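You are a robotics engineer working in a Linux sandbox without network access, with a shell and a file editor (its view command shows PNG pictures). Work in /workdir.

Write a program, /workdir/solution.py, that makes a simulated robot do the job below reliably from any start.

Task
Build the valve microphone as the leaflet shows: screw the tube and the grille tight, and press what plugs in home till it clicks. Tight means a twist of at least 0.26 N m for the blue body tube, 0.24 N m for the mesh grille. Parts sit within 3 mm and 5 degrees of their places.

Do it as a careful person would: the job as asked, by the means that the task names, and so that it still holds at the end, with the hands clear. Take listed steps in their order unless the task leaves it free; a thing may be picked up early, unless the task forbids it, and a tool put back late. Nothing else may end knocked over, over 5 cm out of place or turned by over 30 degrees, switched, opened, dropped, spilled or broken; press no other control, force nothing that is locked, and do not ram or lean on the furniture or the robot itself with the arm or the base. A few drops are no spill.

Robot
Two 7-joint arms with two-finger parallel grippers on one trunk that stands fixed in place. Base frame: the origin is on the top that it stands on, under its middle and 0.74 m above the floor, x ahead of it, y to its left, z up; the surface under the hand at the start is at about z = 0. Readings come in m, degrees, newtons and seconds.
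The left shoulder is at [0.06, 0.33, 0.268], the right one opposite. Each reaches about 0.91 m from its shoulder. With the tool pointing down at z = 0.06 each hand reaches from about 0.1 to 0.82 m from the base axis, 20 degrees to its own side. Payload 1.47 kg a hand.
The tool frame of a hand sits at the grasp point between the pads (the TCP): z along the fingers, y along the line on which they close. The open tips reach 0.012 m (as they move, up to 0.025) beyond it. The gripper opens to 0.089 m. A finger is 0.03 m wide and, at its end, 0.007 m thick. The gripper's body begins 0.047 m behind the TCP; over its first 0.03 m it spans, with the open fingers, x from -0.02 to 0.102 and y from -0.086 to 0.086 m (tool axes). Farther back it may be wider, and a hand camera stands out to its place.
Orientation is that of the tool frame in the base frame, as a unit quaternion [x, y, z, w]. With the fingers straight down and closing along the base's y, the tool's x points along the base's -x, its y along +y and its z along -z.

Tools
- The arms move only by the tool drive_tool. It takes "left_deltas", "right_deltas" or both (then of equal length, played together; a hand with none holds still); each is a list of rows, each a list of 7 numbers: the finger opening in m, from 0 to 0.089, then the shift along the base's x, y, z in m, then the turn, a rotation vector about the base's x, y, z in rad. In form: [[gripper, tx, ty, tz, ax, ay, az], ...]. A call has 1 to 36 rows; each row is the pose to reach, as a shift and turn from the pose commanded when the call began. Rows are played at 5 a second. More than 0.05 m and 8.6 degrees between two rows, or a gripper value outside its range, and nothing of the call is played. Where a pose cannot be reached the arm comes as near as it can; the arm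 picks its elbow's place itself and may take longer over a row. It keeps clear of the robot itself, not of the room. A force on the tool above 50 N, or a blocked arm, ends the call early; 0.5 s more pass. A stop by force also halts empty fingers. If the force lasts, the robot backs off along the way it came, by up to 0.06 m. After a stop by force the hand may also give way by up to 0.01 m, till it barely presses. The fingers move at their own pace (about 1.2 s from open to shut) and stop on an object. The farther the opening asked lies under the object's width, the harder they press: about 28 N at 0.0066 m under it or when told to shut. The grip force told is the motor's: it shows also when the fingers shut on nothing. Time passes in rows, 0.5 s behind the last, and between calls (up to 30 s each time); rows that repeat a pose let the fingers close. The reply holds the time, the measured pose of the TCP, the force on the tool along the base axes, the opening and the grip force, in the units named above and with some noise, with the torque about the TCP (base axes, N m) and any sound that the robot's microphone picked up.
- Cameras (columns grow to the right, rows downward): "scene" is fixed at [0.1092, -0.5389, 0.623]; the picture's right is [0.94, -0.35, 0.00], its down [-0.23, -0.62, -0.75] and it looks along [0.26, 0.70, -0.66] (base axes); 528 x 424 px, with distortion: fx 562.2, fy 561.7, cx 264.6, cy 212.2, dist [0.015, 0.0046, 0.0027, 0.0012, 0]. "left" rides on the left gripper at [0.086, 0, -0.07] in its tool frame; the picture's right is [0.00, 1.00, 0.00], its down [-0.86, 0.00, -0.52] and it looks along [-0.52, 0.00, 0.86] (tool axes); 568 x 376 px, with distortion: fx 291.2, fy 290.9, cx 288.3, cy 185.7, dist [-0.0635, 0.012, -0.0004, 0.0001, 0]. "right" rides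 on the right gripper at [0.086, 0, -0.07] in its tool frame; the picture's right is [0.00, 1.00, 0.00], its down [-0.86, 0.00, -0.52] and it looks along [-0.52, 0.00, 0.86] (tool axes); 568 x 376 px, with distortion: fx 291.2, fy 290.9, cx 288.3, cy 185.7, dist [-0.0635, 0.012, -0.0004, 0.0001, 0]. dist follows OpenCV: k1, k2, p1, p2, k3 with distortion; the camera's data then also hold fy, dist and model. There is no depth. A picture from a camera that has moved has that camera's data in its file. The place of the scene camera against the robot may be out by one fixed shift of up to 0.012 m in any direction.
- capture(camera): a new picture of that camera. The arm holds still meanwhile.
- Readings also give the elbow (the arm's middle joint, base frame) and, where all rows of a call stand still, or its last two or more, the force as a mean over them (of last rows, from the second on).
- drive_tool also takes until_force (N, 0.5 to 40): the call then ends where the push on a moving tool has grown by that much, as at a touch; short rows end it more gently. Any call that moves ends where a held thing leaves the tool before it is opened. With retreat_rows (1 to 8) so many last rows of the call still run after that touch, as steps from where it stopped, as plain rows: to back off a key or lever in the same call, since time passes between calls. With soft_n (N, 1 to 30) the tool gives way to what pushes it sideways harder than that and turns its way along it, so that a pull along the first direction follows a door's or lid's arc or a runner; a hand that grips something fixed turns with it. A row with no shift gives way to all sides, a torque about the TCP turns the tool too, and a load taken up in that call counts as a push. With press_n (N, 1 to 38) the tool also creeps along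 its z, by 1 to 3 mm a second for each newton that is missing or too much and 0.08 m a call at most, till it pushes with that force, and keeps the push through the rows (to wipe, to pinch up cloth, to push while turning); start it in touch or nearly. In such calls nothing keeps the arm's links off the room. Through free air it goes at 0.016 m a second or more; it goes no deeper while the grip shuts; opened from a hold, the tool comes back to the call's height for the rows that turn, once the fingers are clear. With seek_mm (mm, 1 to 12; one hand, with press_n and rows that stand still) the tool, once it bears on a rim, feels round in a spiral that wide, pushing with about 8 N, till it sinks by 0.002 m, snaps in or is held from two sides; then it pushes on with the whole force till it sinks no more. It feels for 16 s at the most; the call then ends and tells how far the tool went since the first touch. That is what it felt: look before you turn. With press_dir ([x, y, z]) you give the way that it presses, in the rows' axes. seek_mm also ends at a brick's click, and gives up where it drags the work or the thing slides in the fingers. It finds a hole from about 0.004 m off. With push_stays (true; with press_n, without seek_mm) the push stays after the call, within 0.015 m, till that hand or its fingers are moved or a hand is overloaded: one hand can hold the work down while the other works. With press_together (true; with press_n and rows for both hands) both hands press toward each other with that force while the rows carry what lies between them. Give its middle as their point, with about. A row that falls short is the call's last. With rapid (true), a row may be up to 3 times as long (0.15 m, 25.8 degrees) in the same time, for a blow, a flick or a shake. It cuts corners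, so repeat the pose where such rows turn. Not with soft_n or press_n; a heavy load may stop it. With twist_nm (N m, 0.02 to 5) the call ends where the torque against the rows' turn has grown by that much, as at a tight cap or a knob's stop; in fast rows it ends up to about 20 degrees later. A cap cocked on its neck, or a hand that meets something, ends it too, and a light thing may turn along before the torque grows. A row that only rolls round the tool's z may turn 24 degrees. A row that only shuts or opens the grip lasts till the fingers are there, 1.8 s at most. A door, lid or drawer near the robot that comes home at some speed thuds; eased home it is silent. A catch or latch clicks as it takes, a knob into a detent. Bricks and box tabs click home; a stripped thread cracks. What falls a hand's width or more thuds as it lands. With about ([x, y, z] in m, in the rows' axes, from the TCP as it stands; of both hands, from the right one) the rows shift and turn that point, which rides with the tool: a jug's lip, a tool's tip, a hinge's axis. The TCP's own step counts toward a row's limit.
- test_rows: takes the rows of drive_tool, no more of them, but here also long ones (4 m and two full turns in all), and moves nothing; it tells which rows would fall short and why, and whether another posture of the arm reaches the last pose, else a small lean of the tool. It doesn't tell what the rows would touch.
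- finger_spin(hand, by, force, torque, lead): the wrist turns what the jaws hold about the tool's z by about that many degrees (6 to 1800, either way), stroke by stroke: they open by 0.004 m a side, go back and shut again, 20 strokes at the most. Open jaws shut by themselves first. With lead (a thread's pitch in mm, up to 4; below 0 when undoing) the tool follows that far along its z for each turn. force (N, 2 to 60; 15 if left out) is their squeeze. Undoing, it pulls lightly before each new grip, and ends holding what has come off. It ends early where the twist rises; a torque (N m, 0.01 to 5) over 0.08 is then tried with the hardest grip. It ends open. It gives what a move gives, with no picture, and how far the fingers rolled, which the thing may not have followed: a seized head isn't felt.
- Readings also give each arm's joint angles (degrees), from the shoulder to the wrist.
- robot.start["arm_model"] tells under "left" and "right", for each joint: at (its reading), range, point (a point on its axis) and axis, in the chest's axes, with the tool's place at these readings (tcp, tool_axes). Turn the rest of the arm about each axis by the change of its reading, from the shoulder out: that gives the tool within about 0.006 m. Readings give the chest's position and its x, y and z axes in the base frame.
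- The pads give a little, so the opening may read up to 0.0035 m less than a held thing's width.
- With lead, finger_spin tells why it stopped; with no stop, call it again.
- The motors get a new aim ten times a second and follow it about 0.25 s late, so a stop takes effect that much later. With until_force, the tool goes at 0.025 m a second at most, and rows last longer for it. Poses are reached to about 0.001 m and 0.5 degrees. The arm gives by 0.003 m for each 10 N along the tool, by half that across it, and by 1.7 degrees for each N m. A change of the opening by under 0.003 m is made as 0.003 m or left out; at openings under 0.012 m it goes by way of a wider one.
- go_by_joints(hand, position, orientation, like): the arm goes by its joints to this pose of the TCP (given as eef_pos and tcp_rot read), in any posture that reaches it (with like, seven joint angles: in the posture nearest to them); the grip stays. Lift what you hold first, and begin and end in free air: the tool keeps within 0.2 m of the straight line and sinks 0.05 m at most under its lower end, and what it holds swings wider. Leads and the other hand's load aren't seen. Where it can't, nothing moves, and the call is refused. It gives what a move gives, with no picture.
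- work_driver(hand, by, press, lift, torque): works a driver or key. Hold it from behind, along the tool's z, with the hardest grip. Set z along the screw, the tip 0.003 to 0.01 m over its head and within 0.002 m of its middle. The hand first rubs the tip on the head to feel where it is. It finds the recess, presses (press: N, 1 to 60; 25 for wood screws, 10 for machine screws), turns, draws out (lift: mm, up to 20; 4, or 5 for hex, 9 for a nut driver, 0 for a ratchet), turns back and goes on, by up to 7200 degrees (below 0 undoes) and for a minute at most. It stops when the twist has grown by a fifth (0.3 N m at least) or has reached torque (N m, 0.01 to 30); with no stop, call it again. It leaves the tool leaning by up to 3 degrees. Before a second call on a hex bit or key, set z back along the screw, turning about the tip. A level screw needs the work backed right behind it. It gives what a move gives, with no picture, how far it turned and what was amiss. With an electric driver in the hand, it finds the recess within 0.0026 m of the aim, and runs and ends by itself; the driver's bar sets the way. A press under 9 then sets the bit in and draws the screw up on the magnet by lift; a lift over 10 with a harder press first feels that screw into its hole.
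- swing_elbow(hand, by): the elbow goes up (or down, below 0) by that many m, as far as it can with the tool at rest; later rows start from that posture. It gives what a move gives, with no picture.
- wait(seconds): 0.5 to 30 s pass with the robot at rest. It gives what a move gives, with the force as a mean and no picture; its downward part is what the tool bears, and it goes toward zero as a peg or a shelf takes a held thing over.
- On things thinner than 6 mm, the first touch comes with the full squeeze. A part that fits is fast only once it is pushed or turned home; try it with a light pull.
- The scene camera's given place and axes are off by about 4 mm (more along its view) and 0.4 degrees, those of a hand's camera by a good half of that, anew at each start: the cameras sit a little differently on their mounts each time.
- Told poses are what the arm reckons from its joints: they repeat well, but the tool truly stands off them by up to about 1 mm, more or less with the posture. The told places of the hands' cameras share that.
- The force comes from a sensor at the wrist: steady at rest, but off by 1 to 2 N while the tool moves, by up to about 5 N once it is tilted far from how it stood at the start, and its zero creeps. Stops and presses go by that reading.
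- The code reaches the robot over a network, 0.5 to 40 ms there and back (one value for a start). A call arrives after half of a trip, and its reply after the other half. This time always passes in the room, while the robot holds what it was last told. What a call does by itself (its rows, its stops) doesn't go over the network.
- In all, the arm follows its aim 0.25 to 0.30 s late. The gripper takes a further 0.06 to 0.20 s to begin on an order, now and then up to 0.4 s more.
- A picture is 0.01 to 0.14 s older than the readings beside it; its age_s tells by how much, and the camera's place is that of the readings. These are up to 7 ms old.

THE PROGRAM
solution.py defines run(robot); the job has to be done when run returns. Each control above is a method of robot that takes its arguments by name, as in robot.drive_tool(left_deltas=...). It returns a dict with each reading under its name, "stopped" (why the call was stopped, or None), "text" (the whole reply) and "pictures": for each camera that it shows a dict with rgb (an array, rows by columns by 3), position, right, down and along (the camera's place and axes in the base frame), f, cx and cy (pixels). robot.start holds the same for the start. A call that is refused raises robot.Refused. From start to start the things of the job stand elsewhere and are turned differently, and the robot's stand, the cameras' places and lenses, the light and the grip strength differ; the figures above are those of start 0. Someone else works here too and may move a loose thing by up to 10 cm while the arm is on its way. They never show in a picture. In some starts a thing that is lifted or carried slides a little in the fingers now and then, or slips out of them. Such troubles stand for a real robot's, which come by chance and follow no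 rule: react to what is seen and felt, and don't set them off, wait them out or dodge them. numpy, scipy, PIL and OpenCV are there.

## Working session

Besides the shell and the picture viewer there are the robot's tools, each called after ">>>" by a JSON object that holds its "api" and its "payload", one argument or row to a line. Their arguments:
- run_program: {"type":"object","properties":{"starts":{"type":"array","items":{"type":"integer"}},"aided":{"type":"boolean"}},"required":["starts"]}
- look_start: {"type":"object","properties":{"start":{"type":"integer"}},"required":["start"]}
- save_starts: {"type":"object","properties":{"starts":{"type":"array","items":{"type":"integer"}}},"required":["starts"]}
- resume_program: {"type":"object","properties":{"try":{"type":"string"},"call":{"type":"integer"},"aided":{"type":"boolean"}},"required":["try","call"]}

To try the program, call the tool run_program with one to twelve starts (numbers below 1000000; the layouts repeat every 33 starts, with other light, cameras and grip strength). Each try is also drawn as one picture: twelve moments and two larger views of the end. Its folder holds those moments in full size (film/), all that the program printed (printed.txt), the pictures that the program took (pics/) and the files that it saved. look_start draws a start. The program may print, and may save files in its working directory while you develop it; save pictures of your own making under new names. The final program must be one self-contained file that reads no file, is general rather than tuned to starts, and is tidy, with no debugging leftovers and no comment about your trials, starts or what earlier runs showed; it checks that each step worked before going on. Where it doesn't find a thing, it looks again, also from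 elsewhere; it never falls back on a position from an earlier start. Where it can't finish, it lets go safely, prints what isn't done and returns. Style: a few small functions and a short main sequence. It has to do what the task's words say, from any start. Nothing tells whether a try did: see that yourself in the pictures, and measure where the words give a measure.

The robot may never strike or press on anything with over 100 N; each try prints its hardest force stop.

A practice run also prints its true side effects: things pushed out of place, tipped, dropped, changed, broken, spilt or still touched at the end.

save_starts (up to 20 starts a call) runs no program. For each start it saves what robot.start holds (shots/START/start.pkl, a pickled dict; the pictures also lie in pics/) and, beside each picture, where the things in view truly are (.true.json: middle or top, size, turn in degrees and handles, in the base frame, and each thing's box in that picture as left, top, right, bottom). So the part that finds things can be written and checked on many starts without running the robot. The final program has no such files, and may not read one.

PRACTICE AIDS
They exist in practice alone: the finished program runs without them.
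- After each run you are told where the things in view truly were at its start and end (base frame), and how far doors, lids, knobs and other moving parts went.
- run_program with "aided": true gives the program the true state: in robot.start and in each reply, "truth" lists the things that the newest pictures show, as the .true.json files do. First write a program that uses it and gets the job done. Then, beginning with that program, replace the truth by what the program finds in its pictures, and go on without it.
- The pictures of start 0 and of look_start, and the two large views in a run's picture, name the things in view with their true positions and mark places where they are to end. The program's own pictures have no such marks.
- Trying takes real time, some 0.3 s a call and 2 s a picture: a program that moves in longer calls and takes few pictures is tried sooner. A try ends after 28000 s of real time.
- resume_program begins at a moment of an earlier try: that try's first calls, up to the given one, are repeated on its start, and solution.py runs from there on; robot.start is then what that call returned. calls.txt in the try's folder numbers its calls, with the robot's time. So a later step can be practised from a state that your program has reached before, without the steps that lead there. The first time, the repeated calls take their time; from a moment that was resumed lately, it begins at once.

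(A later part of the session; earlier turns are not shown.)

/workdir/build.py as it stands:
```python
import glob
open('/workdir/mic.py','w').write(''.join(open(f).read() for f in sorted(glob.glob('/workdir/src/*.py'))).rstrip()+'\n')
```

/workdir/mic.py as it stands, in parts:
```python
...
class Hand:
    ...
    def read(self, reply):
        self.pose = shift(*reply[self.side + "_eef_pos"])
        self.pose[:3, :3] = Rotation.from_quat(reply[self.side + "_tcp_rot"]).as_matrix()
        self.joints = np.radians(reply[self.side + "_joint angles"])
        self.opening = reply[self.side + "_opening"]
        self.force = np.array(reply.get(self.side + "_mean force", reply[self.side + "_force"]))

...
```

>>> {"api": "run_program", "payload": {
  "starts": [132,133,135,137,139,141,143,145,147,152,162,163],
  "aided": true
}}

```text
start 132: the program ran to its end; ended at 1791 s after 1118 calls; force stops 0; side effects: none; picture: runs/042_start132/film.png
truly, at the start (base frame, m): microphone base middle [0.232, 0.176, 0.042], turned 75.0 degrees; rubber ring middle [0.344, 0.457, 0.013], turned 27.0 degrees; brass ring middle [0.282, 0.014, 0.013], turned 2.0 degrees; copper transformer middle [0.288, 0.342, 0.016], turned 74.0 degrees; red capacitor middle [0.414, 0.397, 0.014], turned 138.0 degrees; circuit board middle [0.344, 0.532, 0.011], turned -149.0 degrees; blue body tube middle [0.427, 0.06, 0.033], turned -21.0 degrees; gold capsule middle [0.25, -0.06, 0.03], turned -90.0 degrees; mesh grille middle [0.297, -0.134, 0.036], turned 119.0 degrees; metal post middle [0.37, -0.047, 0.072], turned -90.0 degrees; pop screen middle [0.37, -0.13, 0.062], turned -90.0 degrees; beige parts board middle [0.321, 0.433, 0.011], turned -94.0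 degrees; purple parts board middle [0.31, -0.055, 0.017], turned -90.0 degrees; microphone leaflet middle [0.606, 0.234, 0.133], turned -87.0 degrees; teal t-shirt middle [0.614, 0.682, 0.048], its own corners (two of the hem, then the upper outer ends) [[0.52, 0.674, 0.008], [0.625, 0.701, 0.006], [0.534, 0.553, 0.016], [0.545, 0.742, 0.005]], the middle of its top edge [0.725, 0.65, 0.009], 12% lying open; cassette case middle [0.663, -0.154, 0.026], turned -93.0 degrees
truly, at the end (base frame, m): microphone base middle [0.328, 0.155, 0.042], turned 76.0 degrees; rubber ring middle [0.327, 0.155, 0.065], turned -43.0 degrees; brass ring middle [0.328, 0.155, 0.152], turned 16.0 degrees; blue body tube middle [0.328, 0.155, 0.117], turned 163.0 degrees; mesh grille middle [0.328, 0.155, 0.189], turned -15.0 degrees; metal post middle [0.382, 0.142, 0.077], turned -104.0 degrees; pop screen middle [0.382, 0.142, 0.177], turned -104.0 degrees; yellow sock middle [0.353, 0.84, 0.021], its own corners (two of the hem, then the upper outer ends) [[0.286, 0.816, 0.005], [0.371, 0.805, 0.026], [0.366, 0.854, 0.006], [0.381, 0.899, 0.009]], the middle of its top edge [0.325, 0.872, 0.03], 32% lying open; grey basket middle [0.225, 0.922, 0.035], turned -90.0 degrees; teal t-shirt middle [0.614, 0.682, 0.048], its own corners (two of the hem, then the upper outer ends) [[0.52, 0.674, 0.008], [0.625, 0.701, 0.006], [0.534, 0.553, 0.016], [0.545, 0.742, 0.005]], the middle of its top edge [0.725, 0.65, 0.009], 12% lying open; yellow sock middle [0.354, 0.992, 0.026], its own corners (two of the hem, then the upper outer ends) [[0.314, 0.947, 0.005], [0.361, 1.032, 0.015], [0.342, 1.055, 0.006], [0.399, 1.034, 0.01]], the middle of its top edge [0.378, 0.958, 0.023], 28% lying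 open; stage towel middle [0.11, 0.905, 0.027], its own corners [[0.086, 0.969, 0.007], [0.243, 0.928, 0.015], [0.226, 0.796, 0.007], [0.01, 0.814, 0.06]], 35% lying open; cream basket middle [0.622, 0.8, 0.04], turned -90.0 degrees; beige parts board middle [0.321, 0.433, 0.011], turned -94.0 degrees
transformer: the transformer or the base doesn't show where it should
brass ring: the brass ring slipped from the fingers
finished 1118 calls 168 s cpu

start 133: the program ran to its end; ended at 1929 s after 1186 calls; force stops 0; side effects: none; picture: runs/042_start133/film.png
truly, at the start (base frame, m): microphone base middle [0.364, 0.062, 0.042], turned 3.0 degrees; rubber ring middle [0.421, 0.279, 0.011], turned 2.0 degrees; brass ring middle [0.259, -0.096, 0.013], turned -95.0 degrees; copper transformer middle [0.297, 0.257, 0.016], turned 121.0 degrees; red capacitor middle [0.405, 0.218, 0.014], turned -60.0 degrees; glass valve middle [0.258, 0.415, 0.008], turned 124.0 degrees; circuit board middle [0.336, 0.173, 0.009], turned 63.0 degrees; blue body tube middle [0.437, -0.121, 0.031], turned -74.0 degrees; gold capsule middle [0.323, -0.201, 0.015], turned -178.0 degrees; mesh grille middle [0.332, -0.382, 0.027], turned -60.0 degrees; metal post middle [0.37, -0.197, 0.072], turned -90.0 degrees; pop screen middle [0.37, -0.28, 0.062], turned -90.0 degrees; microphone leaflet middle [0.598, -0.003, 0.133], turned -91.0 degrees; purple parts board middle [0.31, -0.205, 0.017], turned -90.0 degrees; cassette case middle [0.663, -0.304, 0.026], turned -93.0 degrees; beige parts board middle [0.31, 0.285, 0.011], turned -90.0 degrees
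truly, at the end (base frame, m): microphone base middle [0.362, 0.065, 0.042], turned -4.0 degrees; rubber ring middle [0.363, 0.065, 0.065], turned 146.0 degrees; brass ring middle [0.363, 0.065, 0.152], turned -100.0 degrees; blue body tube middle [0.362, 0.065, 0.117], turned 132.0 degrees; mesh grille middle [0.362, 0.065, 0.189], turned 5.0 degrees; metal post middle [0.358, 0.009, 0.077], turned 175.0 degrees; pop screen middle [0.358, 0.009, 0.177], turned -6.0 degrees; yellow sock middle [0.353, 0.69, 0.021], its own corners (two of the hem, then the upper outer ends) [[0.286, 0.666, 0.005], [0.371, 0.655, 0.026], [0.366, 0.704, 0.006], [0.381, 0.749, 0.009]], the middle of its top edge [0.325, 0.722, 0.03], 32% lying open; yellow sock middle [0.354, 0.842, 0.026], its own corners (two of the hem, then the upper outer ends) [[0.314, 0.797, 0.005], [0.361, 0.882, 0.015], [0.342, 0.905, 0.006], [0.399, 0.884, 0.01]], the middle of its top edge [0.378, 0.808, 0.023], 28% lying open; grey basket middle [0.225, 0.772, 0.035], turned -90.0 degrees; stage towel middle [0.11, 0.755, 0.027], its own corners [[0.086, 0.819, 0.007], [0.243, 0.778, 0.015], [0.226, 0.646, 0.007], [0.01, 0.664, 0.06]], 35% lying open; red t-shirt middle [0.626, 0.784, 0.05], its own corners (two of the hem, then the upper outer ends) [[0.725, 0.74, 0.006], [0.692, 0.759, 0.005], [0.723, 0.823, 0.034], [0.722, 0.809, 0.008]], the middle of its top edge [0.567, 0.805, 0.083], 12% lying open; cream basket middle [0.622, 0.65, 0.04], turned -90.0 degrees; teal t-shirt middle [0.614, 0.532, 0.048], its own corners (two of the hem, then the upper outer ends) [[0.52, 0.524, 0.008], [0.625, 0.551, 0.006], [0.533, 0.403, 0.016], [0.545, 0.592, 0.005]], the middle of its top edge [0.725, 0.5, 0.009],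 12% lying open
finished 1186 calls 185 s cpu

start 135: the program ran to its end; ended at 1967 s after 1227 calls; force stops 0; side effects: none; picture: runs/042_start135/film.png
truly, at the start (base frame, m): microphone base middle [0.224, -0.049, 0.042], turned -34.0 degrees; rubber ring middle [0.328, 0.199, 0.013], turned -90.0 degrees; brass ring middle [0.254, -0.203, 0.013], turned -90.0 degrees; copper transformer middle [0.457, 0.247, 0.007], turned 158.0 degrees; red capacitor middle [0.234, 0.107, 0.014], turned -113.0 degrees; glass valve middle [0.261, 0.341, 0.008], turned -98.0 degrees; circuit board middle [0.423, 0.14, 0.009], turned 176.0 degrees; blue body tube middle [0.393, -0.061, 0.026], turned -130.0 degrees; gold capsule middle [0.272, -0.336, 0.015], turned 123.0 degrees; mesh grille middle [0.271, -0.496, 0.027], turned -101.0 degrees; metal post middle [0.37, -0.297, 0.072], turned -90.0 degrees; pop screen middle [0.37, -0.38, 0.062], turned -90.0 degrees; beige parts board middle [0.31, 0.185, 0.011], turned -90.0 degrees; microphone leaflet middle [0.596, 0.017, 0.133], turned -88.0 degrees; purple parts board middle [0.31, -0.305, 0.017], turned -90.0 degrees
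truly, at the end (base frame, m): microphone base middle [0.223, -0.051, 0.042], turned -37.0 degrees; rubber ring middle [0.224, -0.05, 0.065], turned -54.0 degrees; brass ring middle [0.223, -0.051, 0.152], turned -137.0 degrees; blue body tube middle [0.223, -0.051, 0.117], turned -129.0 degrees; mesh grille middle [0.223, -0.051, 0.189], turned 8.0 degrees; metal post middle [0.19, -0.096, 0.077], turned 143.0 degrees; pop screen middle [0.19, -0.096, 0.177], turned 146.0 degrees; grey basket middle [0.225, 0.672, 0.035], turned -90.0 degrees
finished 1227 calls 181 s cpu

start 137: the program ran to its end; ended at 2419 s after 1517 calls; force stops 0; side effects: none; picture: runs/042_start137/film.png
truly, at the start (base frame, m): microphone base middle [0.263, 0.0, 0.042], turned 121.0 degrees; rubber ring middle [0.314, 0.293, 0.013], turned -123.0 degrees; brass ring middle [0.2, -0.18, 0.013], turned -90.0 degrees; copper transformer middle [0.349, 0.22, 0.016], turned 44.0 degrees; red capacitor middle [0.332, 0.173, 0.014], turned 166.0 degrees; circuit board middle [0.265, 0.176, 0.013], turned -26.0 degrees; blue body tube middle [0.32, -0.18, 0.057], turned -90.0 degrees; gold capsule middle [0.273, -0.345, 0.015], turned -15.0 degrees; mesh grille middle [0.22, -0.412, 0.03], turned -107.0 degrees; metal post middle [0.32, -0.247, 0.072], turned -90.0 degrees; pop screen middle [0.32, -0.33, 0.062], turned -90.0 degrees; microphone leaflet middle [0.495, -0.02, 0.133], turned -86.0 degrees; purple parts board middle [0.26, -0.255, 0.017], turned -90.0 degrees; beige parts board middle [0.26, 0.235, 0.011], turned -90.0 degrees; teal t-shirt middle [0.564, 0.482, 0.048], its own corners (two of the hem, then the upper outer ends) [[0.47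, 0.474, 0.008], [0.575, 0.501, 0.006], [0.483, 0.353, 0.016], [0.495, 0.542, 0.005]], the middle of its top edge [0.675, 0.45, 0.009], 12% lying open; cassette case middle [0.613, -0.354, 0.026], turned -93.0 degrees
truly, at the end (base frame, m): microphone base middle [0.261, 0.001, 0.042], turned 122.0 degrees; rubber ring middle [0.26, 0.001, 0.065], turned 133.0 degrees; brass ring middle [0.262, 0.001, 0.152], turned -149.0 degrees; blue body tube middle [0.261, 0.001, 0.117], turned 143.0 degrees; mesh grille middle [0.261, 0.001, 0.189], turned 100.0 degrees; metal post middle [0.308, 0.031, 0.077], turned -58.0 degrees; pop screen middle [0.308, 0.031, 0.177], turned -57.0 degrees
capsule: the capsule did not click home
capsule: the capsule did not click home
capsule: the capsule did not click home
finished 1514 calls 236 s cpu

start 139: the program ran to its end; ended at 1824 s after 1125 calls; force stops 0; side effects: none; picture: runs/042_start139/film.png
truly, at the start (base frame, m): microphone base middle [0.318, -0.038, 0.042], turned 177.0 degrees; rubber ring middle [0.303, 0.251, 0.013], turned -174.0 degrees; brass ring middle [0.233, -0.206, 0.013], turned -114.0 degrees; copper transformer middle [0.388, 0.327, 0.007], turned -73.0 degrees; red capacitor middle [0.281, 0.197, 0.014], turned -167.0 degrees; glass valve middle [0.25, 0.245, 0.037], turned -90.0 degrees; circuit board middle [0.399, 0.22, 0.01], turned 101.0 degrees; blue body tube middle [0.356, -0.147, 0.026], turned 79.0 degrees; gold capsule middle [0.328, -0.322, 0.015], turned 81.0 degrees; mesh grille middle [0.312, -0.429, 0.035], turned -174.0 degrees; metal post middle [0.37, -0.297, 0.072], turned -90.0 degrees; pop screen middle [0.37, -0.38, 0.062],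 turned -90.0 degrees; microphone leaflet middle [0.556, -0.04, 0.133], turned -94.0 degrees; purple parts board middle [0.31, -0.305, 0.017], turned -90.0 degrees; beige parts board middle [0.31, 0.185, 0.011], turned -90.0 degrees; cassette case middle [0.663, -0.404, 0.026], turned -93.0 degrees
truly, at the end (base frame, m): microphone base middle [0.316, -0.036, 0.042], turned -179.0 degrees; rubber ring middle [0.317, -0.035, 0.065], turned 158.0 degrees; brass ring middle [0.317, -0.035, 0.152], turned -144.0 degrees; blue body tube middle [0.316, -0.036, 0.117], turned 154.0 degrees; mesh grille middle [0.316, -0.036, 0.189], turned 149.0 degrees; metal post middle [0.315, 0.02, 0.077], turned 1.0 degrees; pop screen middle [0.315, 0.02, 0.177], turned -179.0 degrees; yellow sock middle [0.353, 0.59, 0.021], its own corners (two of the hem, then the upper outer ends) [[0.286, 0.566, 0.005], [0.371, 0.555, 0.026], [0.366, 0.604, 0.006], [0.381, 0.649, 0.009]], the middle of its top edge [0.325, 0.622, 0.03], 32% lying open; grey basket middle [0.225, 0.672, 0.035], turned -90.0 degrees; stage towel middle [0.11, 0.655, 0.027], its own corners [[0.086, 0.719, 0.007], [0.243, 0.678, 0.015], [0.226, 0.546, 0.007], [0.01, 0.564, 0.06]], 35% lying open; red t-shirt middle [0.626, 0.684, 0.05], its own corners (two of the hem, then the upper outer ends) [[0.725, 0.64, 0.006], [0.692, 0.659, 0.005], [0.723, 0.723, 0.034], [0.722, 0.709, 0.008]], the middle of its top edge [0.567, 0.705, 0.083], 12% lying open
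finished 1124 calls 150 s cpu

start 141: the program ran to its end; ended at 1937 s after 1168 calls; force stops 0; side effects: none; picture: runs/042_start141/film.png
truly, at the start (base frame, m): microphone base middle [0.279, -0.06, 0.042], turned 97.0 degrees; rubber ring middle [0.306, 0.235, 0.013], turned 71.0 degrees; brass ring middle [0.239, -0.206, 0.013], turned -90.0 degrees; copper transformer middle [0.235, 0.153, 0.016], turned 24.0 degrees; red capacitor middle [0.424, 0.292, 0.006], turned 106.0 degrees; glass valve middle [0.25, 0.245, 0.037], turned -90.0 degrees; circuit board middle [0.23, 0.078, 0.01], turned 64.0 degrees; blue body tube middle [0.345, -0.232, 0.035], turned 71.0 degrees; gold capsule middle [0.297, -0.342, 0.015], turned -168.0 degrees; mesh grille middle [0.318, -0.463, 0.027], turned 102.0 degrees; metal post middle [0.37, -0.297, 0.072], turned -90.0 degrees; pop screen middle [0.37, -0.38, 0.062], turned -90.0 degrees; microphone leaflet middle [0.573, -0.066, 0.133], turned -86.0 degrees; purple parts board middle [0.31, -0.305, 0.017], turned -90.0 degrees; beige parts board middle [0.31, 0.185, 0.011], turned -90.0 degrees; cassette case middle [0.663, -0.404, 0.026], turned -93.0 degrees
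truly, at the end (base frame, m): microphone base middle [0.278, -0.059, 0.042], turned 96.0 degrees; rubber ring middle [0.279, -0.059, 0.065], turned -115.0 degrees; brass ring middle [0.279, -0.06, 0.152], turned -113.0 degrees; blue body tube middle [0.278, -0.059, 0.117], turned 49.0 degrees; mesh grille middle [0.278, -0.059, 0.189], turned 123.0 degrees; metal post middle [0.334, -0.053, 0.077], turned -83.0 degrees; pop screen middle [0.334, -0.053, 0.177], turned 97.0 degrees; grey basket middle [0.225, 0.672, 0.035], turned -90.0 degrees; stage towel middle [0.11, 0.655, 0.027], its own corners [[0.086, 0.719, 0.007], [0.243, 0.678, 0.015], [0.226, 0.546, 0.007], [0.01, 0.564, 0.06]], 35% lying open; red t-shirt middle [0.626, 0.684, 0.05], its own corners (two of the hem, then the upper outer ends) [[0.725, 0.64, 0.006], [0.692, 0.659, 0.005], [0.723, 0.723, 0.034], [0.722, 0.709, 0.008]], the middle of its top edge [0.567, 0.705, 0.083], 12% lying open
grille: the fingers did not close on the grille as they should
grille: no hand reaches the grille
finished 1168 calls 216 s cpu

start 143: the program ran to its end; ended at 1748 s after 1111 calls; force stops 0; side effects: none; picture: runs/042_start143/film.png
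truly, at the start (base frame, m): microphone base middle [0.285, -0.13, 0.042], turned -166.0 degrees; rubber ring middle [0.362, 0.192, 0.012], turned 79.0 degrees; brass ring middle [0.294, -0.277, 0.012], turned 24.0 degrees; red capacitor middle [0.329, 0.02, 0.014], turned -21.0 degrees; circuit board middle [0.389, 0.058, 0.013], turned 175.0 degrees; blue body tube middle [0.41, -0.334, 0.035], turned -100.0 degrees; gold capsule middle [0.25, -0.41, 0.03], turned -90.0 degrees; mesh grille middle [0.3, -0.565, 0.027], turned 117.0 degrees; metal post middle [0.37, -0.397, 0.072], turned -90.0 degrees; pop screen middle [0.37, -0.48, 0.062], turned -90.0 degrees; microphone leaflet middle [0.61, -0.078, 0.133], turned -84.0 degrees; beige parts board middle [0.31, 0.085, 0.011], turned -90.0 degrees; purple parts board middle [0.31, -0.405, 0.017], turned -90.0 degrees; cassette case middle [0.663, -0.504, 0.026], turned -93.0 degrees; cassette case middle [0.665, -0.5, 0.009], turned -84.0 degrees; teal t-shirt middle [0.614, 0.332, 0.048], its own corners (two of the hem, then the upper outer ends) [[0.52, 0.324, 0.008], [0.625, 0.351, 0.006], [0.533, 0.203, 0.016], [0.545, 0.392, 0.005]], the middle of its top edge [0.724, 0.3, 0.009], 12% lying open
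truly, at the end (base frame, m): microphone base middle [0.284, -0.128, 0.042], turned -166.0 degrees; rubber ring middle [0.283, -0.127, 0.065], turned 94.0 degrees; brass ring middle [0.283, -0.127, 0.152], turned 19.0 degrees; blue body tube middle [0.284, -0.128, 0.117], turned 167.0 degrees; mesh grille middle [0.284, -0.128, 0.189], turned 87.0 degrees; metal post middle [0.27, -0.074, 0.077], turned 14.0 degrees; pop screen middle [0.27, -0.074, 0.177], turned 14.0 degrees; grey basket middle [0.225, 0.572, 0.035], turned -90.0 degrees; yellow sock middle [0.353, 0.49, 0.021], its own corners (two of the hem, then the upper outer ends) [[0.286, 0.466, 0.005], [0.371, 0.455, 0.026], [0.366, 0.504, 0.006], [0.381, 0.549, 0.009]], the middle of its top edge [0.325, 0.522, 0.03], 32% lying open
tube: the tube slipped from the fingers
finished 1103 calls 166 s cpu

start 145: the program ran to its end; ended at 1872 s after 1198 calls; force stops 0; side effects: none; picture: runs/042_start145/film.png
truly, at the start (base frame, m): microphone base middle [0.206, -0.04, 0.042], turned -5.0 degrees; rubber ring middle [0.409, 0.3, 0.009], turned 91.0 degrees; brass ring middle [0.25, -0.176, 0.012], turned -69.0 degrees; copper transformer middle [0.285, 0.177, 0.016], turned 92.0 degrees; red capacitor middle [0.293, 0.109, 0.014], turned 47.0 degrees; glass valve middle [0.25, 0.245, 0.037], turned -90.0 degrees; circuit board middle [0.333, 0.146, 0.013], turned 8.0 degrees; blue body tube middle [0.324, -0.105, 0.026], turned -17.0 degrees; gold capsule middle [0.3, -0.479, 0.006], turned 75.0 degrees; mesh grille middle [0.314, -0.388, 0.036], turned 77.0 degrees; metal post middle [0.374, -0.298, 0.072], turned -91.0 degrees; pop screen middle [0.373,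 -0.381, 0.062], turned -91.0 degrees; beige parts board middle [0.31, 0.185, 0.011], turned -90.0 degrees; microphone leaflet middle [0.595, -0.024, 0.133], turned -96.0 degrees; purple parts board middle [0.314, -0.305, 0.017], turned -91.0 degrees
truly, at the end (base frame, m): microphone base middle [0.205, -0.04, 0.042], turned -4.0 degrees; rubber ring middle [0.205, -0.04, 0.065], turned -88.0 degrees; brass ring middle [0.205, -0.039, 0.152], turned 30.0 degrees; blue body tube middle [0.205, -0.04, 0.117], turned 109.0 degrees; mesh grille middle [0.205, -0.04, 0.189], turned -100.0 degrees; metal post middle [0.202, -0.096, 0.077], turned 176.0 degrees; pop screen middle [0.202, -0.096, 0.177], turned 179.0 degrees
finished 1198 calls 136 s cpu

start 147: the program ran to its end; ended at 1961 s after 1247 calls; force stops 0; side effects: none; picture: runs/042_start147/film.png
truly, at the start (base frame, m): microphone base middle [0.239, -0.035, 0.042], turned 68.0 degrees; rubber ring middle [0.396, 0.229, 0.013], turned -179.0 degrees; brass ring middle [0.256, -0.21, 0.013], turned -74.0 degrees; copper transformer middle [0.327, 0.157, 0.016], turned 158.0 degrees; red capacitor middle [0.372, 0.066, 0.005], turned -120.0 degrees; glass valve middle [0.248, 0.335, 0.008], turned 45.0 degrees; circuit board middle [0.418, 0.14, 0.011], turned -128.0 degrees; blue body tube middle [0.366, -0.207, 0.035], turned -6.0 degrees; gold capsule middle [0.247, -0.419, 0.015], turned -102.0 degrees; mesh grille middle [0.317, -0.321, 0.036], turned 85.0 degrees; metal post middle [0.37, -0.297, 0.072], turned -90.0 degrees; pop screen middle [0.37, -0.38, 0.062], turned -90.0 degrees; beige parts board middle [0.31, 0.185, 0.011], turned -90.0 degrees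; microphone leaflet middle [0.62, -0.026, 0.133], turned -89.0 degrees; purple parts board middle [0.31, -0.305, 0.017], turned -90.0 degrees; teal t-shirt middle [0.614, 0.432, 0.048], its own corners (two of the hem, then the upper outer ends) [[0.52, 0.424, 0.008], [0.625, 0.451, 0.006], [0.533, 0.303, 0.016], [0.545, 0.492, 0.005]], the middle of its top edge [0.724, 0.4, 0.009], 12% lying open
truly, at the end (base frame, m): microphone base middle [0.238, -0.035, 0.042], turned 68.0 degrees; rubber ring middle [0.238, -0.035, 0.065], turned -22.0 degrees; brass ring middle [0.238, -0.036, 0.152], turned 75.0 degrees; blue body tube middle [0.238, -0.035, 0.117], turned -103.0 degrees; mesh grille middle [0.238, -0.035, 0.189], turned -68.0 degrees; metal post middle [0.29, -0.056, 0.077], turned -111.0 degrees; pop screen middle [0.29, -0.056, 0.177], turned 69.0 degrees; yellow sock middle [0.353, 0.59, 0.021], its own corners (two of the hem, then the upper outer ends) [[0.286, 0.566, 0.005], [0.371, 0.555, 0.026], [0.366, 0.604, 0.006], [0.381, 0.649, 0.009]], the middle of its top edge [0.325, 0.622, 0.03], 32% lying open; grey basket middle [0.225, 0.672, 0.035], turned -90.0 degrees; red t-shirt middle [0.626, 0.684, 0.05], its own corners (two of the hem, then the upper outer ends) [[0.725, 0.64, 0.006], [0.692, 0.659, 0.005], [0.723, 0.723, 0.034], [0.722, 0.709, 0.008]], the middle of its top edge [0.567, 0.705, 0.083], 12% lying open
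grille: the right arm finds no way
finished 1239 calls 204 s cpu

start 152: the program ran to its end; ended at 1815 s after 1124 calls; force stops 0; side effects: none; picture: runs/042_start152/film.png
truly, at the start (base frame, m): microphone base middle [0.212, 0.221, 0.042], turned 175.0 degrees; rubber ring middle [0.305, 0.51, 0.013], turned 83.0 degrees; brass ring middle [0.362, 0.115, 0.004], turned 11.0 degrees; copper transformer middle [0.308, 0.422, 0.016], turned 83.0 degrees; red capacitor middle [0.316, 0.341, 0.014], turned 104.0 degrees; glass valve middle [0.215, 0.581, 0.008], turned -156.0 degrees; circuit board middle [0.376, 0.494, 0.009], turned 147.0 degrees; blue body tube middle [0.203, 0.064, 0.035], turned 15.0 degrees; gold capsule middle [0.282, -0.128, 0.015], turned 168.0 degrees; mesh grille middle [0.2, -0.135, 0.042], turned -90.0 degrees; metal post middle [0.32, -0.047, 0.072], turned -90.0 degrees; pop screen middle [0.32, -0.13, 0.062], turned -90.0 degrees; microphone leaflet middle [0.556, 0.21, 0.133], turned -86.0 degrees; beige parts board middle [0.26, 0.435, 0.011], turned -90.0 degrees; teal t-shirt middle [0.564, 0.682, 0.048], its own corners (two of the hem, then the upper outer ends) [[0.47, 0.674, 0.008], [0.575, 0.701, 0.006], [0.484, 0.553, 0.016], [0.495, 0.742, 0.005]], the middle of its top edge [0.675, 0.65, 0.009], 12% lying open; purple parts board middle [0.26, -0.055, 0.017], turned -90.0 degrees
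truly, at the end (base frame, m): microphone base middle [0.286, 0.2, 0.042], turned 175.0 degrees; rubber ring middle [0.285, 0.2, 0.065], turned -92.0 degrees; brass ring middle [0.287, 0.2, 0.152], turned 88.0 degrees; blue body tube middle [0.286, 0.2, 0.117], turned 112.0 degrees; mesh grille middle [0.286, 0.2, 0.189], turned 29.0 degrees; metal post middle [0.291, 0.256, 0.077], turned -5.0 degrees; pop screen middle [0.291, 0.256, 0.177], turned 174.0 degrees; yellow sock middle [0.303, 0.84, 0.021], its own corners (two of the hem, then the upper outer ends) [[0.236, 0.816, 0.005], [0.321, 0.805, 0.026], [0.316, 0.854, 0.006], [0.331, 0.899, 0.009]], the middle of its top edge [0.275, 0.872, 0.03], 32% lying open; teal t-shirt middle [0.564, 0.682, 0.048], its own corners (two of the hem, then the upper outer ends) [[0.47, 0.674, 0.008], [0.575, 0.701, 0.006], [0.484, 0.553, 0.016], [0.495, 0.742, 0.005]], the middle of its top edge [0.675, 0.65, 0.009], 12% lying open; cream basket middle [0.572, 0.8, 0.04], turned -90.0 degrees; grey basket middle [0.175, 0.922, 0.035], turned -90.0 degrees; yellow sock middle [0.304, 0.992, 0.026], its own corners (two of the hem, then the upper outer ends) [[0.264, 0.947, 0.005], [0.311, 1.032, 0.015], [0.292, 1.055, 0.006], [0.349, 1.034, 0.01]], the middle of its top edge [0.328, 0.958, 0.023], 28% lying open; red t-shirt middle [0.576, 0.934, 0.05], its own corners (two of the hem, then the upper outer ends) [[0.675, 0.891, 0.006], [0.643, 0.909, 0.005], [0.673, 0.973, 0.034], [0.672, 0.959, 0.008]], the middle of its top edge [0.517, 0.955, 0.083], 12% lying open; beige parts board middle [0.26, 0.436, 0.011], turned -90.0 degrees; stage towel middle [0.06, 0.905, 0.027], its own corners [[0.036, 0.969, 0.007], [0.193,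 0.928, 0.015], [0.176, 0.796, 0.007], [-0.04, 0.815, 0.06]], 35% lying open
transformer: the base or a part on it is not where it was
finished 1123 calls 214 s cpu

start 162: the program ran to its end; ended at 2027 s after 1256 calls; force stops 0; side effects: none; picture: runs/042_start162/film.png
truly, at the start (base frame, m): microphone base middle [0.218, 0.199, 0.042], turned -150.0 degrees; rubber ring middle [0.331, 0.446, 0.013], turned -152.0 degrees; brass ring middle [0.25, 0.02, 0.013], turned -90.0 degrees; copper transformer middle [0.286, 0.361, 0.016], turned 144.0 degrees; red capacitor middle [0.285, 0.329, 0.014], turned -140.0 degrees; glass valve middle [0.272, 0.559, 0.008], turned -29.0 degrees; circuit board middle [0.404, 0.485, 0.012], turned -60.0 degrees; blue body tube middle [0.411, 0.037, 0.035], turned -133.0 degrees; gold capsule middle [0.324, -0.225, 0.006], turned -128.0 degrees; mesh grille middle [0.288, -0.127, 0.036], turned 143.0 degrees; metal post middle [0.37, -0.047, 0.072], turned -90.0 degrees; pop screen middle [0.37, -0.13, 0.062], turned -90.0 degrees; beige parts board middle [0.31, 0.435, 0.011], turned -90.0 degrees; microphone leaflet middle [0.627, 0.188, 0.133], turned -92.0 degrees; purple parts board middle [0.31, -0.055, 0.017], turned -90.0 degrees; teal t-shirt middle [0.614, 0.682, 0.048], its own corners (two of the hem, then the upper outer ends) [[0.52, 0.674, 0.008], [0.625, 0.701, 0.006], [0.534, 0.553, 0.016], [0.545, 0.742, 0.005]], the middle of its top edge [0.725, 0.65, 0.009], 12% lying open
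truly, at the end (base frame, m): microphone base middle [0.232, 0.19, 0.042], turned -151.0 degrees; rubber ring middle [0.232, 0.189, 0.065], turned 157.0 degrees; brass ring middle [0.233, 0.19, 0.152], turned 115.0 degrees; blue body tube middle [0.232, 0.19, 0.117], turned -124.0 degrees; mesh grille middle [0.232, 0.19, 0.189], turned -143.0 degrees; metal post middle [0.205, 0.239, 0.077], turned -151.0 degrees; pop screen middle [0.205, 0.239, 0.177], turned -153.0 degrees; teal t-shirt middle [0.614, 0.682, 0.048], its own corners (two of the hem, then the upper outer ends) [[0.52, 0.674, 0.008], [0.625, 0.701, 0.006], [0.534, 0.553, 0.016], [0.545, 0.742, 0.005]], the middle of its top edge [0.725, 0.65, 0.009], 12% lying open; cream basket middle [0.622, 0.8, 0.04], turned -90.0 degrees; beige parts board middle [0.31, 0.435, 0.011], turned -90.0 degrees
transformer: the transformer slipped from the fingers
transformer: the left arm was stopped on its way
circuit board: the circuit board slipped from the fingers
finished 1256 calls 256 s cpu

start 163: the program ran to its end; ended at 1857 s after 1144 calls; force stops 0; side effects: none; picture: runs/042_start163/film.png
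truly, at the start (base frame, m): microphone base middle [0.204, 0.002, 0.042], turned 111.0 degrees; rubber ring middle [0.369, 0.155, 0.013], turned -134.0 degrees; brass ring middle [0.229, -0.153, 0.013], turned -121.0 degrees; copper transformer middle [0.215, 0.134, 0.016], turned -38.0 degrees; red capacitor middle [0.364, 0.214, 0.014], turned 18.0 degrees; glass valve middle [0.202, 0.371, 0.008], turned 113.0 degrees; circuit board middle [0.246, 0.299, 0.013], turned -35.0 degrees; blue body tube middle [0.371, -0.08, 0.026], turned -2.0 degrees; gold capsule middle [0.201, -0.391, 0.012], turned 5.0 degrees; mesh grille middle [0.292, -0.418, 0.027], turned 20.0 degrees; metal post middle [0.32, -0.247, 0.072], turned -90.0 degrees; pop screen middle [0.32, -0.33, 0.062], turned -90.0 degrees; microphone leaflet middle [0.536, -0.063, 0.133], turned -93.0 degrees; beige parts board middle [0.267, 0.234, 0.011], turned -89.0 degrees; purple parts board middle [0.26, -0.255, 0.017], turned -90.0 degrees; teal t-shirt middle [0.564, 0.482, 0.048], its own corners (two of the hem, then the upper outer ends) [[0.47, 0.474, 0.008], [0.575, 0.501, 0.006], [0.483, 0.353, 0.016], [0.495, 0.542, 0.005]], the middle of its top edge [0.675, 0.45, 0.009], 12% lying open
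truly, at the end (base frame, m): microphone base middle [0.203, 0.001, 0.042], turned 110.0 degrees; rubber ring middle [0.203, 0.001, 0.065], turned 55.0 degrees; brass ring middle [0.202, 0.001, 0.152], turned -110.0 degrees; blue body tube middle [0.203, 0.001, 0.117], turned 64.0 degrees; mesh grille middle [0.203, 0.001, 0.189], turned -132.0 degrees; metal post middle [0.255, 0.02, 0.077], turned -70.0 degrees; pop screen middle [0.255, 0.02, 0.177], turned 112.0 degrees; yellow sock middle [0.303, 0.64, 0.021], its own corners (two of the hem, then the upper outer ends) [[0.236, 0.616, 0.005], [0.321, 0.605, 0.026], [0.316, 0.654, 0.006], [0.331, 0.699, 0.009]], the middle of its top edge [0.275, 0.672, 0.03], 32% lying open; grey basket middle [0.175, 0.722, 0.035], turned -90.0 degrees; red t-shirt middle [0.576, 0.734, 0.05], its own corners (two of the hem, then the upper outer ends) [[0.675, 0.691, 0.006], [0.642, 0.709, 0.005], [0.673, 0.773, 0.034], [0.672, 0.759, 0.008]], the middle of its top edge [0.517, 0.755, 0.083], 12% lying open; cream basket middle [0.572, 0.6, 0.04], turned -90.0 degrees; teal t-shirt middle [0.564, 0.482, 0.048], its own corners (two of the hem, then the upper outer ends) [[0.47, 0.474, 0.008], [0.575, 0.501, 0.006], [0.483, 0.353, 0.016], [0.495, 0.542, 0.005]], the middle of its top edge [0.675, 0.45, 0.009], 12% lying open
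finished 1144 calls 177 s cpu
```

```bash
cd /workdir; cat > t97.py <<'E'
import glob,re,sys,pickle,numpy as np
for d in sorted(sum((glob.glob(f'runs/{r}_*') for r in sys.argv[1:]),[])):
    out=[]
    last=sorted(glob.glob(d+'/view*.pkl'))
    L=open(d+'/log.txt').read().split('\n'); n=0
    for l in L:
        m=re.match(r'  #(\d+) capture',l)
        if m: n=int(m.group(1))
        m=re.match(r'DONE (transformer|capacitor|valve|circuit board|capsule) .*TRUE \[(.*)\] tilt=(\d+) yaw=(\S+)',l)
        if m:
            t=pickle.load(open(f'{d}/view{n:04d}.pkl','rb'))['truth']; b=t['microphone base']
            s=f'{m.group(1)[:4]} z={m.group(2).split()[-1]} t={m.group(3)}'
            if m.group(1) in('capsule','circuit board'): s+=f' dy={(float(m.group(4))-b["yaw"]+45)%90-45:.0f}'
            out.append(s)
        m=re.match(r'base (\S+) (\S+) c=.*yaw=(\S+)',l)
        if m and '[' not in m.group(2):
            out.append(f'[b {(float(m.group(1))-float(m.group(3))+90+180)%360-180:.0f}>{(float(m.group(2))-float(m.group(3))+90+180)%360-180:.1f}]')
    print(d[5:],' | '.join(out))
E
python t97.py 042; python t97.py 041 | grep -o "^[^ ]*\|caps z.*" | paste - - 
```

```text
042_start132 tran z=92. t=0 | capa z=99. t=0 | valv z=105. t=0 | circ z=125. t=0 dy=0 | [b 2>-0.3] | caps z=186. t=0 dy=-1 | [b -3>0.2]
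042_start133 tran z=92. t=0 | capa z=99. t=0 | valv z=105. t=0 | circ z=125. t=0 dy=1 | [b 8>-0.1] | caps z=186. t=0 dy=-1 | [b -1>-0.5]
042_start135 tran z=92. t=0 | capa z=99. t=0 | valv z=105. t=0 | circ z=125. t=0 dy=0 | [b 2>1.3] | caps z=186. t=0 dy=-1 | [b 2>0.6]
042_start137 tran z=92. t=0 | capa z=99. t=0 | valv z=105. t=0 | circ z=125. t=0 dy=-1 | [b -2>-0.3] | caps z=186. t=0 dy=0 | [b -0>-0.1]
042_start139 tran z=92. t=0 | capa z=99. t=0 | valv z=105. t=0 | circ z=125. t=0 dy=0 | [b 9>-0.7] | caps z=186. t=0 dy=1 | [b -14>0.3]
042_start141 tran z=92. t=0 | capa z=99. t=0 | valv z=105. t=0 | circ z=125. t=0 dy=0 | [b -0>-0.3] | caps z=186. t=0 dy=-1 | [b 0>0.3]
042_start143 tran z=92. t=0 | capa z=99. t=0 | valv z=105. t=0 | circ z=125. t=0 dy=0 | [b 1>-0.1] | caps z=186. t=0 dy=1 | [b 1>0.5]
042_start145 tran z=92. t=0 | capa z=99. t=0 | valv z=105. t=0 | circ z=125. t=0 dy=0 | [b 1>-0.2] | caps z=186. t=0 dy=0 | [b -0>-0.1]
042_start147 tran z=92. t=0 | capa z=99. t=0 | valv z=105. t=0 | circ z=125. t=0 dy=-1 | [b 2>-0.1] | caps z=186. t=0 dy=0 | [b 1>-0.9]
042_start152 tran z=92. t=0 | capa z=99. t=0 | valv z=105. t=0 | circ z=125. t=0 dy=2 | [b -0>0.2] | caps z=186. t=0 dy=1 | [b 1>-0.4]
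042_start162 tran z=92. t=0 | capa z=99. t=0 | valv z=105. t=0 | circ z=125. t=0 dy=1 | [b -1>-1.4] | caps z=186. t=0 dy=0 | [b 1>0.5]
042_start163 tran z=92. t=0 | capa z=99. t=0 | valv z=105. t=0 | circ z=125. t=0 dy=1 | [b 3>-0.8] | caps z=186. t=0 dy=0 | [b 0>-0.5]
041_start101	caps z=186. t=0 dy=0
041_start103	caps z=186. t=0 dy=-1
041_start105	caps z=186. t=0 dy=1
041_start107	caps z=186. t=0 dy=3
041_start109	caps z=186. t=0 dy=0
041_start111	caps z=186. t=0 dy=-1
041_start113	caps z=186. t=0 dy=0
041_start115	caps z=186. t=0 dy=0
041_start118	caps z=186. t=0 dy=-1
041_start122	caps z=186. t=0 dy=0
041_start128	caps z=186. t=0 dy=0
041_start131	caps z=186. t=0 dy=0
```

```bash
cd /workdir; d=runs/042_start137; sed -n '/CHECKPOINT .* capsule/,/CHECKPOINT .* grille/p' $d/log.txt | grep "capsule\|TROUBLE\|vantage" | grep -v "choices\|CHECK" | cut -c1-250 | head -60
```

```text
vantage right 1.70 [ 0.   -0.04  0.21] 0.00
looked for capsule 0.80 c=[ 272.6 -345.1   15.9] tilt=92.7 TRUE [ 273. -345.   15.] tilt=90 yaw=-15.0
seen capsule 0.75 0.79 2 c=[ 272.8 -344.9   15.9] tilt=91.8 c=[ 273.4 -344.3   15.2] tilt=90.4 TRUE [ 273. -345.   15.] tilt=90 yaw=-15.0
seen capsule 0.61 0.76 3 c=[ 272.8 -344.9   15.6] tilt=89.9 c=[ 273.1 -344.6   15.2] tilt=89.2 TRUE [ 273. -345.   15.] tilt=90 yaw=-15.0
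in hand capsule 0.50 c=[ 269.3 -348.8   60.5] tilt=89.1 c=[ 267.3 -349.8   60.3] tilt=89.5 0.07 TRUE [ 270. -348.   59.] tilt=90 yaw=-23.0
put down capsule 1.11 [0.3  0.28 0.04] 0.08
vantage left 1.56 [0.09 0.1  0.16] 0.00
looked for capsule 0.62 c=[298.1 276.3  15.1] tilt=90.5 TRUE [298. 277.  15.] tilt=90 yaw=157.0
seen capsule 0.53 0.61 2 c=[298.3 276.5  15.4] tilt=89.3 c=[297.8 275.1  15. ] tilt=89.8 TRUE [298. 277.  15.] tilt=90 yaw=157.0
seen capsule 0.49 0.58 3 c=[298.3 276.4  15.4] tilt=89.5 c=[297.6 274.5  15.1] tilt=90.1 TRUE [298. 277.  15.] tilt=90 yaw=157.0
in hand capsule 0.52 c=[306.9 296.6  35.6] tilt=85.2 c=[306.5 295.8  36.7] tilt=89.5 -0.12 TRUE [307. 295.  36.] tilt=90 yaw=157.0
seat capsule [  0.11 100.  ]
vantage right 2.55 [ 0.   -0.18  0.04] 0.00
in hand capsule 0.51 c=[262.7   0.2 206.4] tilt=4.9 c=[262.7   0.8 206.7] tilt=0.5 0.48 TRUE [262.   2. 206.] tilt=4 yaw=-58.0
relate capsule [0.28 0.61 0.61 0.57] [ 0.08 -0.08  0.78] [ 1.12  0.18 -0.01] [ 0.35  0.06 -1.12] [ 0.08  0.02 -0.04] [-0.02 -0.09 -0.91] c=[262.8  -0.  205.7] tilt=6.0 TRUE [262.   2. 206.] tilt=4 yaw=-58.0
in hand capsule 0.50 c=[262.6   0.1 200.8] tilt=2.5 c=[262.7   0.4 200.5] tilt=0.6 0.52 TRUE [262.   3. 201.] tilt=7 yaw=-58.0
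relate capsule [0.48 0.64 0.54 0.57] [ 0.01 -0.04  0.42] [ 0.8  -0.01  0.13] [ 0.11 -0.2   0.07] [-0.    0.03  0.14] [-0.08 -0.19 -0.86] c=[262.6   0.  200.4] tilt=3.1 TRUE [262.   3. 201.] tilt=7 yaw=-58.0
entered capsule 7.16 c=[263.3   0.5 193.9] tilt=0.4 TRUE [263.   3. 195.] tilt=10 yaw=-57.0
sought capsule 30 35 5.16 c=[262.3   2.4 191.9] tilt=0.4 TRUE [262.   5. 193.] tilt=10 yaw=-57.0
pressed capsule 34.63 -4.46 c=[260.1   9.  182.2] tilt=2.2 TRUE [261.  10. 186.] tilt=0 yaw=-58.0
TROUBLE the capsule did not click home
seat capsule [  4. 100.]
vantage right 2.59 [ 0.09 -0.1   0.03] 0.00
in hand capsule 0.54 c=[265.    0.9 210.6] tilt=2.8 c=[263.9   0.3 207. ] tilt=0.0 0.40 TRUE [264.   2. 211.] tilt=2 yaw=-57.0
relate capsule [0.46 0.68 0.67 0.59] [-0.2   0.07  0.36] [-2.01 -0.76 -0.4 ] [-0.01  0.49 -0.76] [ 0.   -0.04  0.14] [ 0.59 -0.21 -0.7 ] c=[265.1   1.2 210.1] tilt=4.9 TRUE [264.   2. 211.] tilt=2 yaw=-57.0
in hand capsule 0.60 c=[262.3  -0.4 200.8] tilt=1.0 c=[262.7  -0.3 200.2] tilt=0.0 0.30 TRUE [262.   0. 201.] tilt=6 yaw=-58.0
relate capsule [0.34 0.67 0.74 0.57] [-0.21  0.19  0.53] [-0.09 -0.71 -0.16] [ 0.12  0.05 -0.05] [-0.   -0.07  0.05] [ 0.51 -0.28 -0.76] c=[262.4  -0.1 200.2] tilt=0.7 TRUE [262.   0. 201.] tilt=6 yaw=-58.0
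entered capsule 6.90 c=[262.3   0.5 193.6] tilt=0.3 TRUE [262.   1. 194.] tilt=7 yaw=-58.0
sought capsule 32 34 4.70 c=[261.    2.4 191.4] tilt=0.3 TRUE [261.   3. 192.] tilt=7 yaw=-58.0
pressed capsule 32.11 -2.89 c=[261.7   1.8 183.8] tilt=1.5 TRUE [261.   2. 186.] tilt=6 yaw=-57.0
TROUBLE the capsule did not click home
seat capsule [  8.85 100.  ]
vantage right 3.12 [ 0.08 -0.21  0.05] 0.00
in hand capsule 0.48 c=[263.1   1.2 210.1] tilt=0.5 c=[262.7   0.5 207.2] tilt=0.2 0.42 TRUE [263.   1. 210.] tilt=6 yaw=-57.0
relate capsule [0.47 0.67 0.6  0.59] [-0.07  0.3   0.45] [ 0.49 -0.06 -0.07] [-0.18 -0.02 -0.74] [0.03 0.04 0.09] [ 0.31 -0.52 -0.54] c=[263.    1.5 209.7] tilt=0.4 TRUE [263.   1. 210.] tilt=6 yaw=-57.0
in hand capsule 0.47 c=[262.6   0.3 201.2] tilt=2.1 c=[263.2   0.6 200.4] tilt=0.3 0.39 TRUE [262.   0. 200.] tilt=6 yaw=-58.0
relate capsule [0.35 0.7  0.61 0.6 ] [-0.2   0.1   0.86] [ 0.91 -1.04  0.11] [ 0.06 -0.04 -0.13] [-0.02  0.1   0.23] [ 0.32 -0.51 -0.47] c=[262.8   0.5 200.3] tilt=2.1 TRUE [262.   0. 200.] tilt=6 yaw=-58.0
entered capsule 7.14 c=[263.    0.7 194. ] tilt=0.4 TRUE [263.   0. 194.] tilt=4 yaw=-58.0
sought capsule 30 35 4.91 c=[261.8   2.5 191.8] tilt=0.3 TRUE [262.   2. 192.] tilt=4 yaw=-58.0
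pressed capsule 33.75 -0.60 c=[261.7   2.3 186.3] tilt=1.1 TRUE [262.   2. 187.] tilt=4 yaw=-58.0
TROUBLE the capsule did not click home
put down capsule 0.95 [0.31 0.3  0.04] 0.08
found capsule 0.52 c=[302.4 279.7  29.5] tilt=0.8 TRUE [302. 280.  30.] tilt=0 yaw=-14.0
vantage right 1.51 [-0.04 -0.01  0.21] 0.00
looked for capsule 0.58 c=[301.5 280.5  30. ] tilt=13.7 TRUE [302. 280.  30.] tilt=0 yaw=-14.0
seen capsule 0.37 0.50 2 c=[301.5 280.6  29.7] tilt=13.2 c=[301.8 281.2  30.1] tilt=11.9 TRUE [302. 280.  30.] tilt=0 yaw=-14.0
seen capsule 0.27 0.44 3 c=[301.4 280.7  29.6] tilt=14.8 c=[301.2 280.4  30.1] tilt=13.9 TRUE [302. 280.  30.] tilt=0 yaw=-14.0
in hand capsule 0.35 c=[301.5 280.   59.2] tilt=17.3 c=[302.  281.3  59.4] tilt=15.2 -0.01 TRUE [302. 279.  59.] tilt=2 yaw=-13.0
seat capsule [0.  0.3]
vantage right 3.11 [ 0.11 -0.13  0.04] 0.00
in hand capsule 0.37 c=[262.    0.1 206.1] tilt=3.3 c=[262.9   1.  206.1] tilt=0.3 0.24 TRUE [263.   0. 207.] tilt=16 yaw=-57.0
relate capsule [0.41 0.62 0.31 0.6 ] [0.16 0.17 0.15] [-1.54  1.11 -0.08] [-0.09  0.22  0.77] [ 0.06  0.01 -0.08] [ 0.71 -0.43 -0.38] c=[262.4   0.  206. ] tilt=3.4 TRUE [263.   0. 207.] tilt=16 yaw=-57.0
in hand capsule 0.60 c=[263.2   0.6 202.1] tilt=13.2 c=[262.5   1.2 201.5] tilt=0.5 0.21 TRUE [263.   1. 202.] tilt=13 yaw=-57.0
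relate capsule [0.44 0.63 0.71 0.6 ] [ 0.09 -0.13  0.13] [-0.95  1.25 -0.03] [ 0.12  0.12 -0.12] [ 0.01 -0.04 -0.05] [ 0.78 -0.5  -0.29] c=[263.3   0.7 202. ] tilt=14.0 TRUE [263.   1. 202.] tilt=13 yaw=-57.0
entered capsule 0.20 c=[262.8  -0.3 187.7] tilt=0.3 TRUE [263.   0. 188.] tilt=2 yaw=-58.0
sought capsule 0 59 0.20 c=[262.8  -0.3 187.7] tilt=0.3 TRUE [263.   0. 188.] tilt=2 yaw=-58.0
pressed capsule 16.86 -1.68 c=[263.    0.3 185.8] tilt=0.3 TRUE [263.   1. 186.] tilt=3 yaw=-58.0
DONE capsule c=[262.8   0.6 187.5] tilt=0.2  TRUE [262.   0. 186.] tilt=0 yaw=-58.0
```

```bash
cd /workdir; ls; wc -l src/*.py; cat final.py; cat mk.sh
```

```text
build.py
cases.pkl
crop.py
devlib.py
dims.py
e1.py
e10.py
e2.py
e3.py
e4.py
e5.py
e6.py
e7.py
e8.py
e9.py
ed1.py
ed2.py
ed3.py
ed4.py
ed_a.py
ed_b.py
ed_c.py
ed_d.py
ed_e.py
ed_f.py
ed_g.py
ed_h.py
edit.py
final.py
final_solution.py
found7.pkl
grid.py
items.pkl
learn.py
lg.py
lg.sh
mic.py
mk.sh
mont.py
mounts.pkl
o1.txt
o2.txt
ortho.py
paint7.pkl
pics
poses7.pkl
post.pkl
res.pkl
res2.pkl
runs
shots
solution.py
src
src_ctx10a
src_ctx11a
src_ctx11b
src_ctx5
src_ctx6
src_ctx7
src_ctx8
src_ctx9a
start0
state_ring.pkl
t1.py
t10.py
t11.py
t12.py
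t13.py
t14.py
t15.py
t16.py
t17.py
t18.py
t2.py
t20.py
t21.py
t22.py
t23.py
t24.py
t25.py
t26.py
t27.py
t28.py
t29.py
t3.py
t30.py
t31.py
t32.py
t33.py
t34.py
t35.py
t36.py
t37.py
t38.py
t39.py
t4.py
t40.py
t41.py
t42.py
t43.py
t44.py
t45.py
t46.py
t47.py
t48.py
t49.py
t5.py
t50.py
t51.py
t52.py
t53.py
t54.py
t55.py
t56.py
t57.py
t58.py
t59.py
t6.py
t60.py
t61.py
t62.py
t63.py
t64.py
t65.py
t66.py
t7.py
t70.py
t71.py
t72.py
t73.py
t74.py
t75.py
t76.py
t77.py
t78.py
t79.py
t8.py
t80.py
t81.py
t82.py
t83.py
t84.py
t85.py
t86.py
t87.py
t88.py
t89.py
t9.py
t90.py
t91.py
t92.py
t93.py
t94.py
t95.py
t96.py
t97.py
tail.py
tidy.sh
tr.py
truthlib.py
v
    13 src/00_head.py
   182 src/10_geometry.py
    31 src/15_paints.py
    60 src/20_parts.py
   242 src/30_vision.py
   222 src/40_finding.py
   259 src/50_robot.py
   155 src/55_grips.py
   247 src/60_bench.py
   330 src/70_taking.py
   258 src/80_fitting.py
    76 src/90_main.py
  2075 total
import re, subprocess
subprocess.run(['python', 'build.py'], check=True)
s = open('mic.py').read()
s = s.replace('def note(*words):\n    pass\n\n\n', '').replace('def checkpoint(label):\n    pass\n\n\n', '')
s = re.sub(r'(?m)^ +(note|checkpoint)\(.*\n', '', s)
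assert 'note(' not in s and 'checkpoint' not in s
open('final_solution.py', 'w').write(s)
#!/bin/bash
# usage: mk.sh experiment.py  -> solution.py = mic.py + tail.py + experiment
cd /workdir && python build.py && cat mic.py tail.py $1 > solution.py && python -c "import solution"
```

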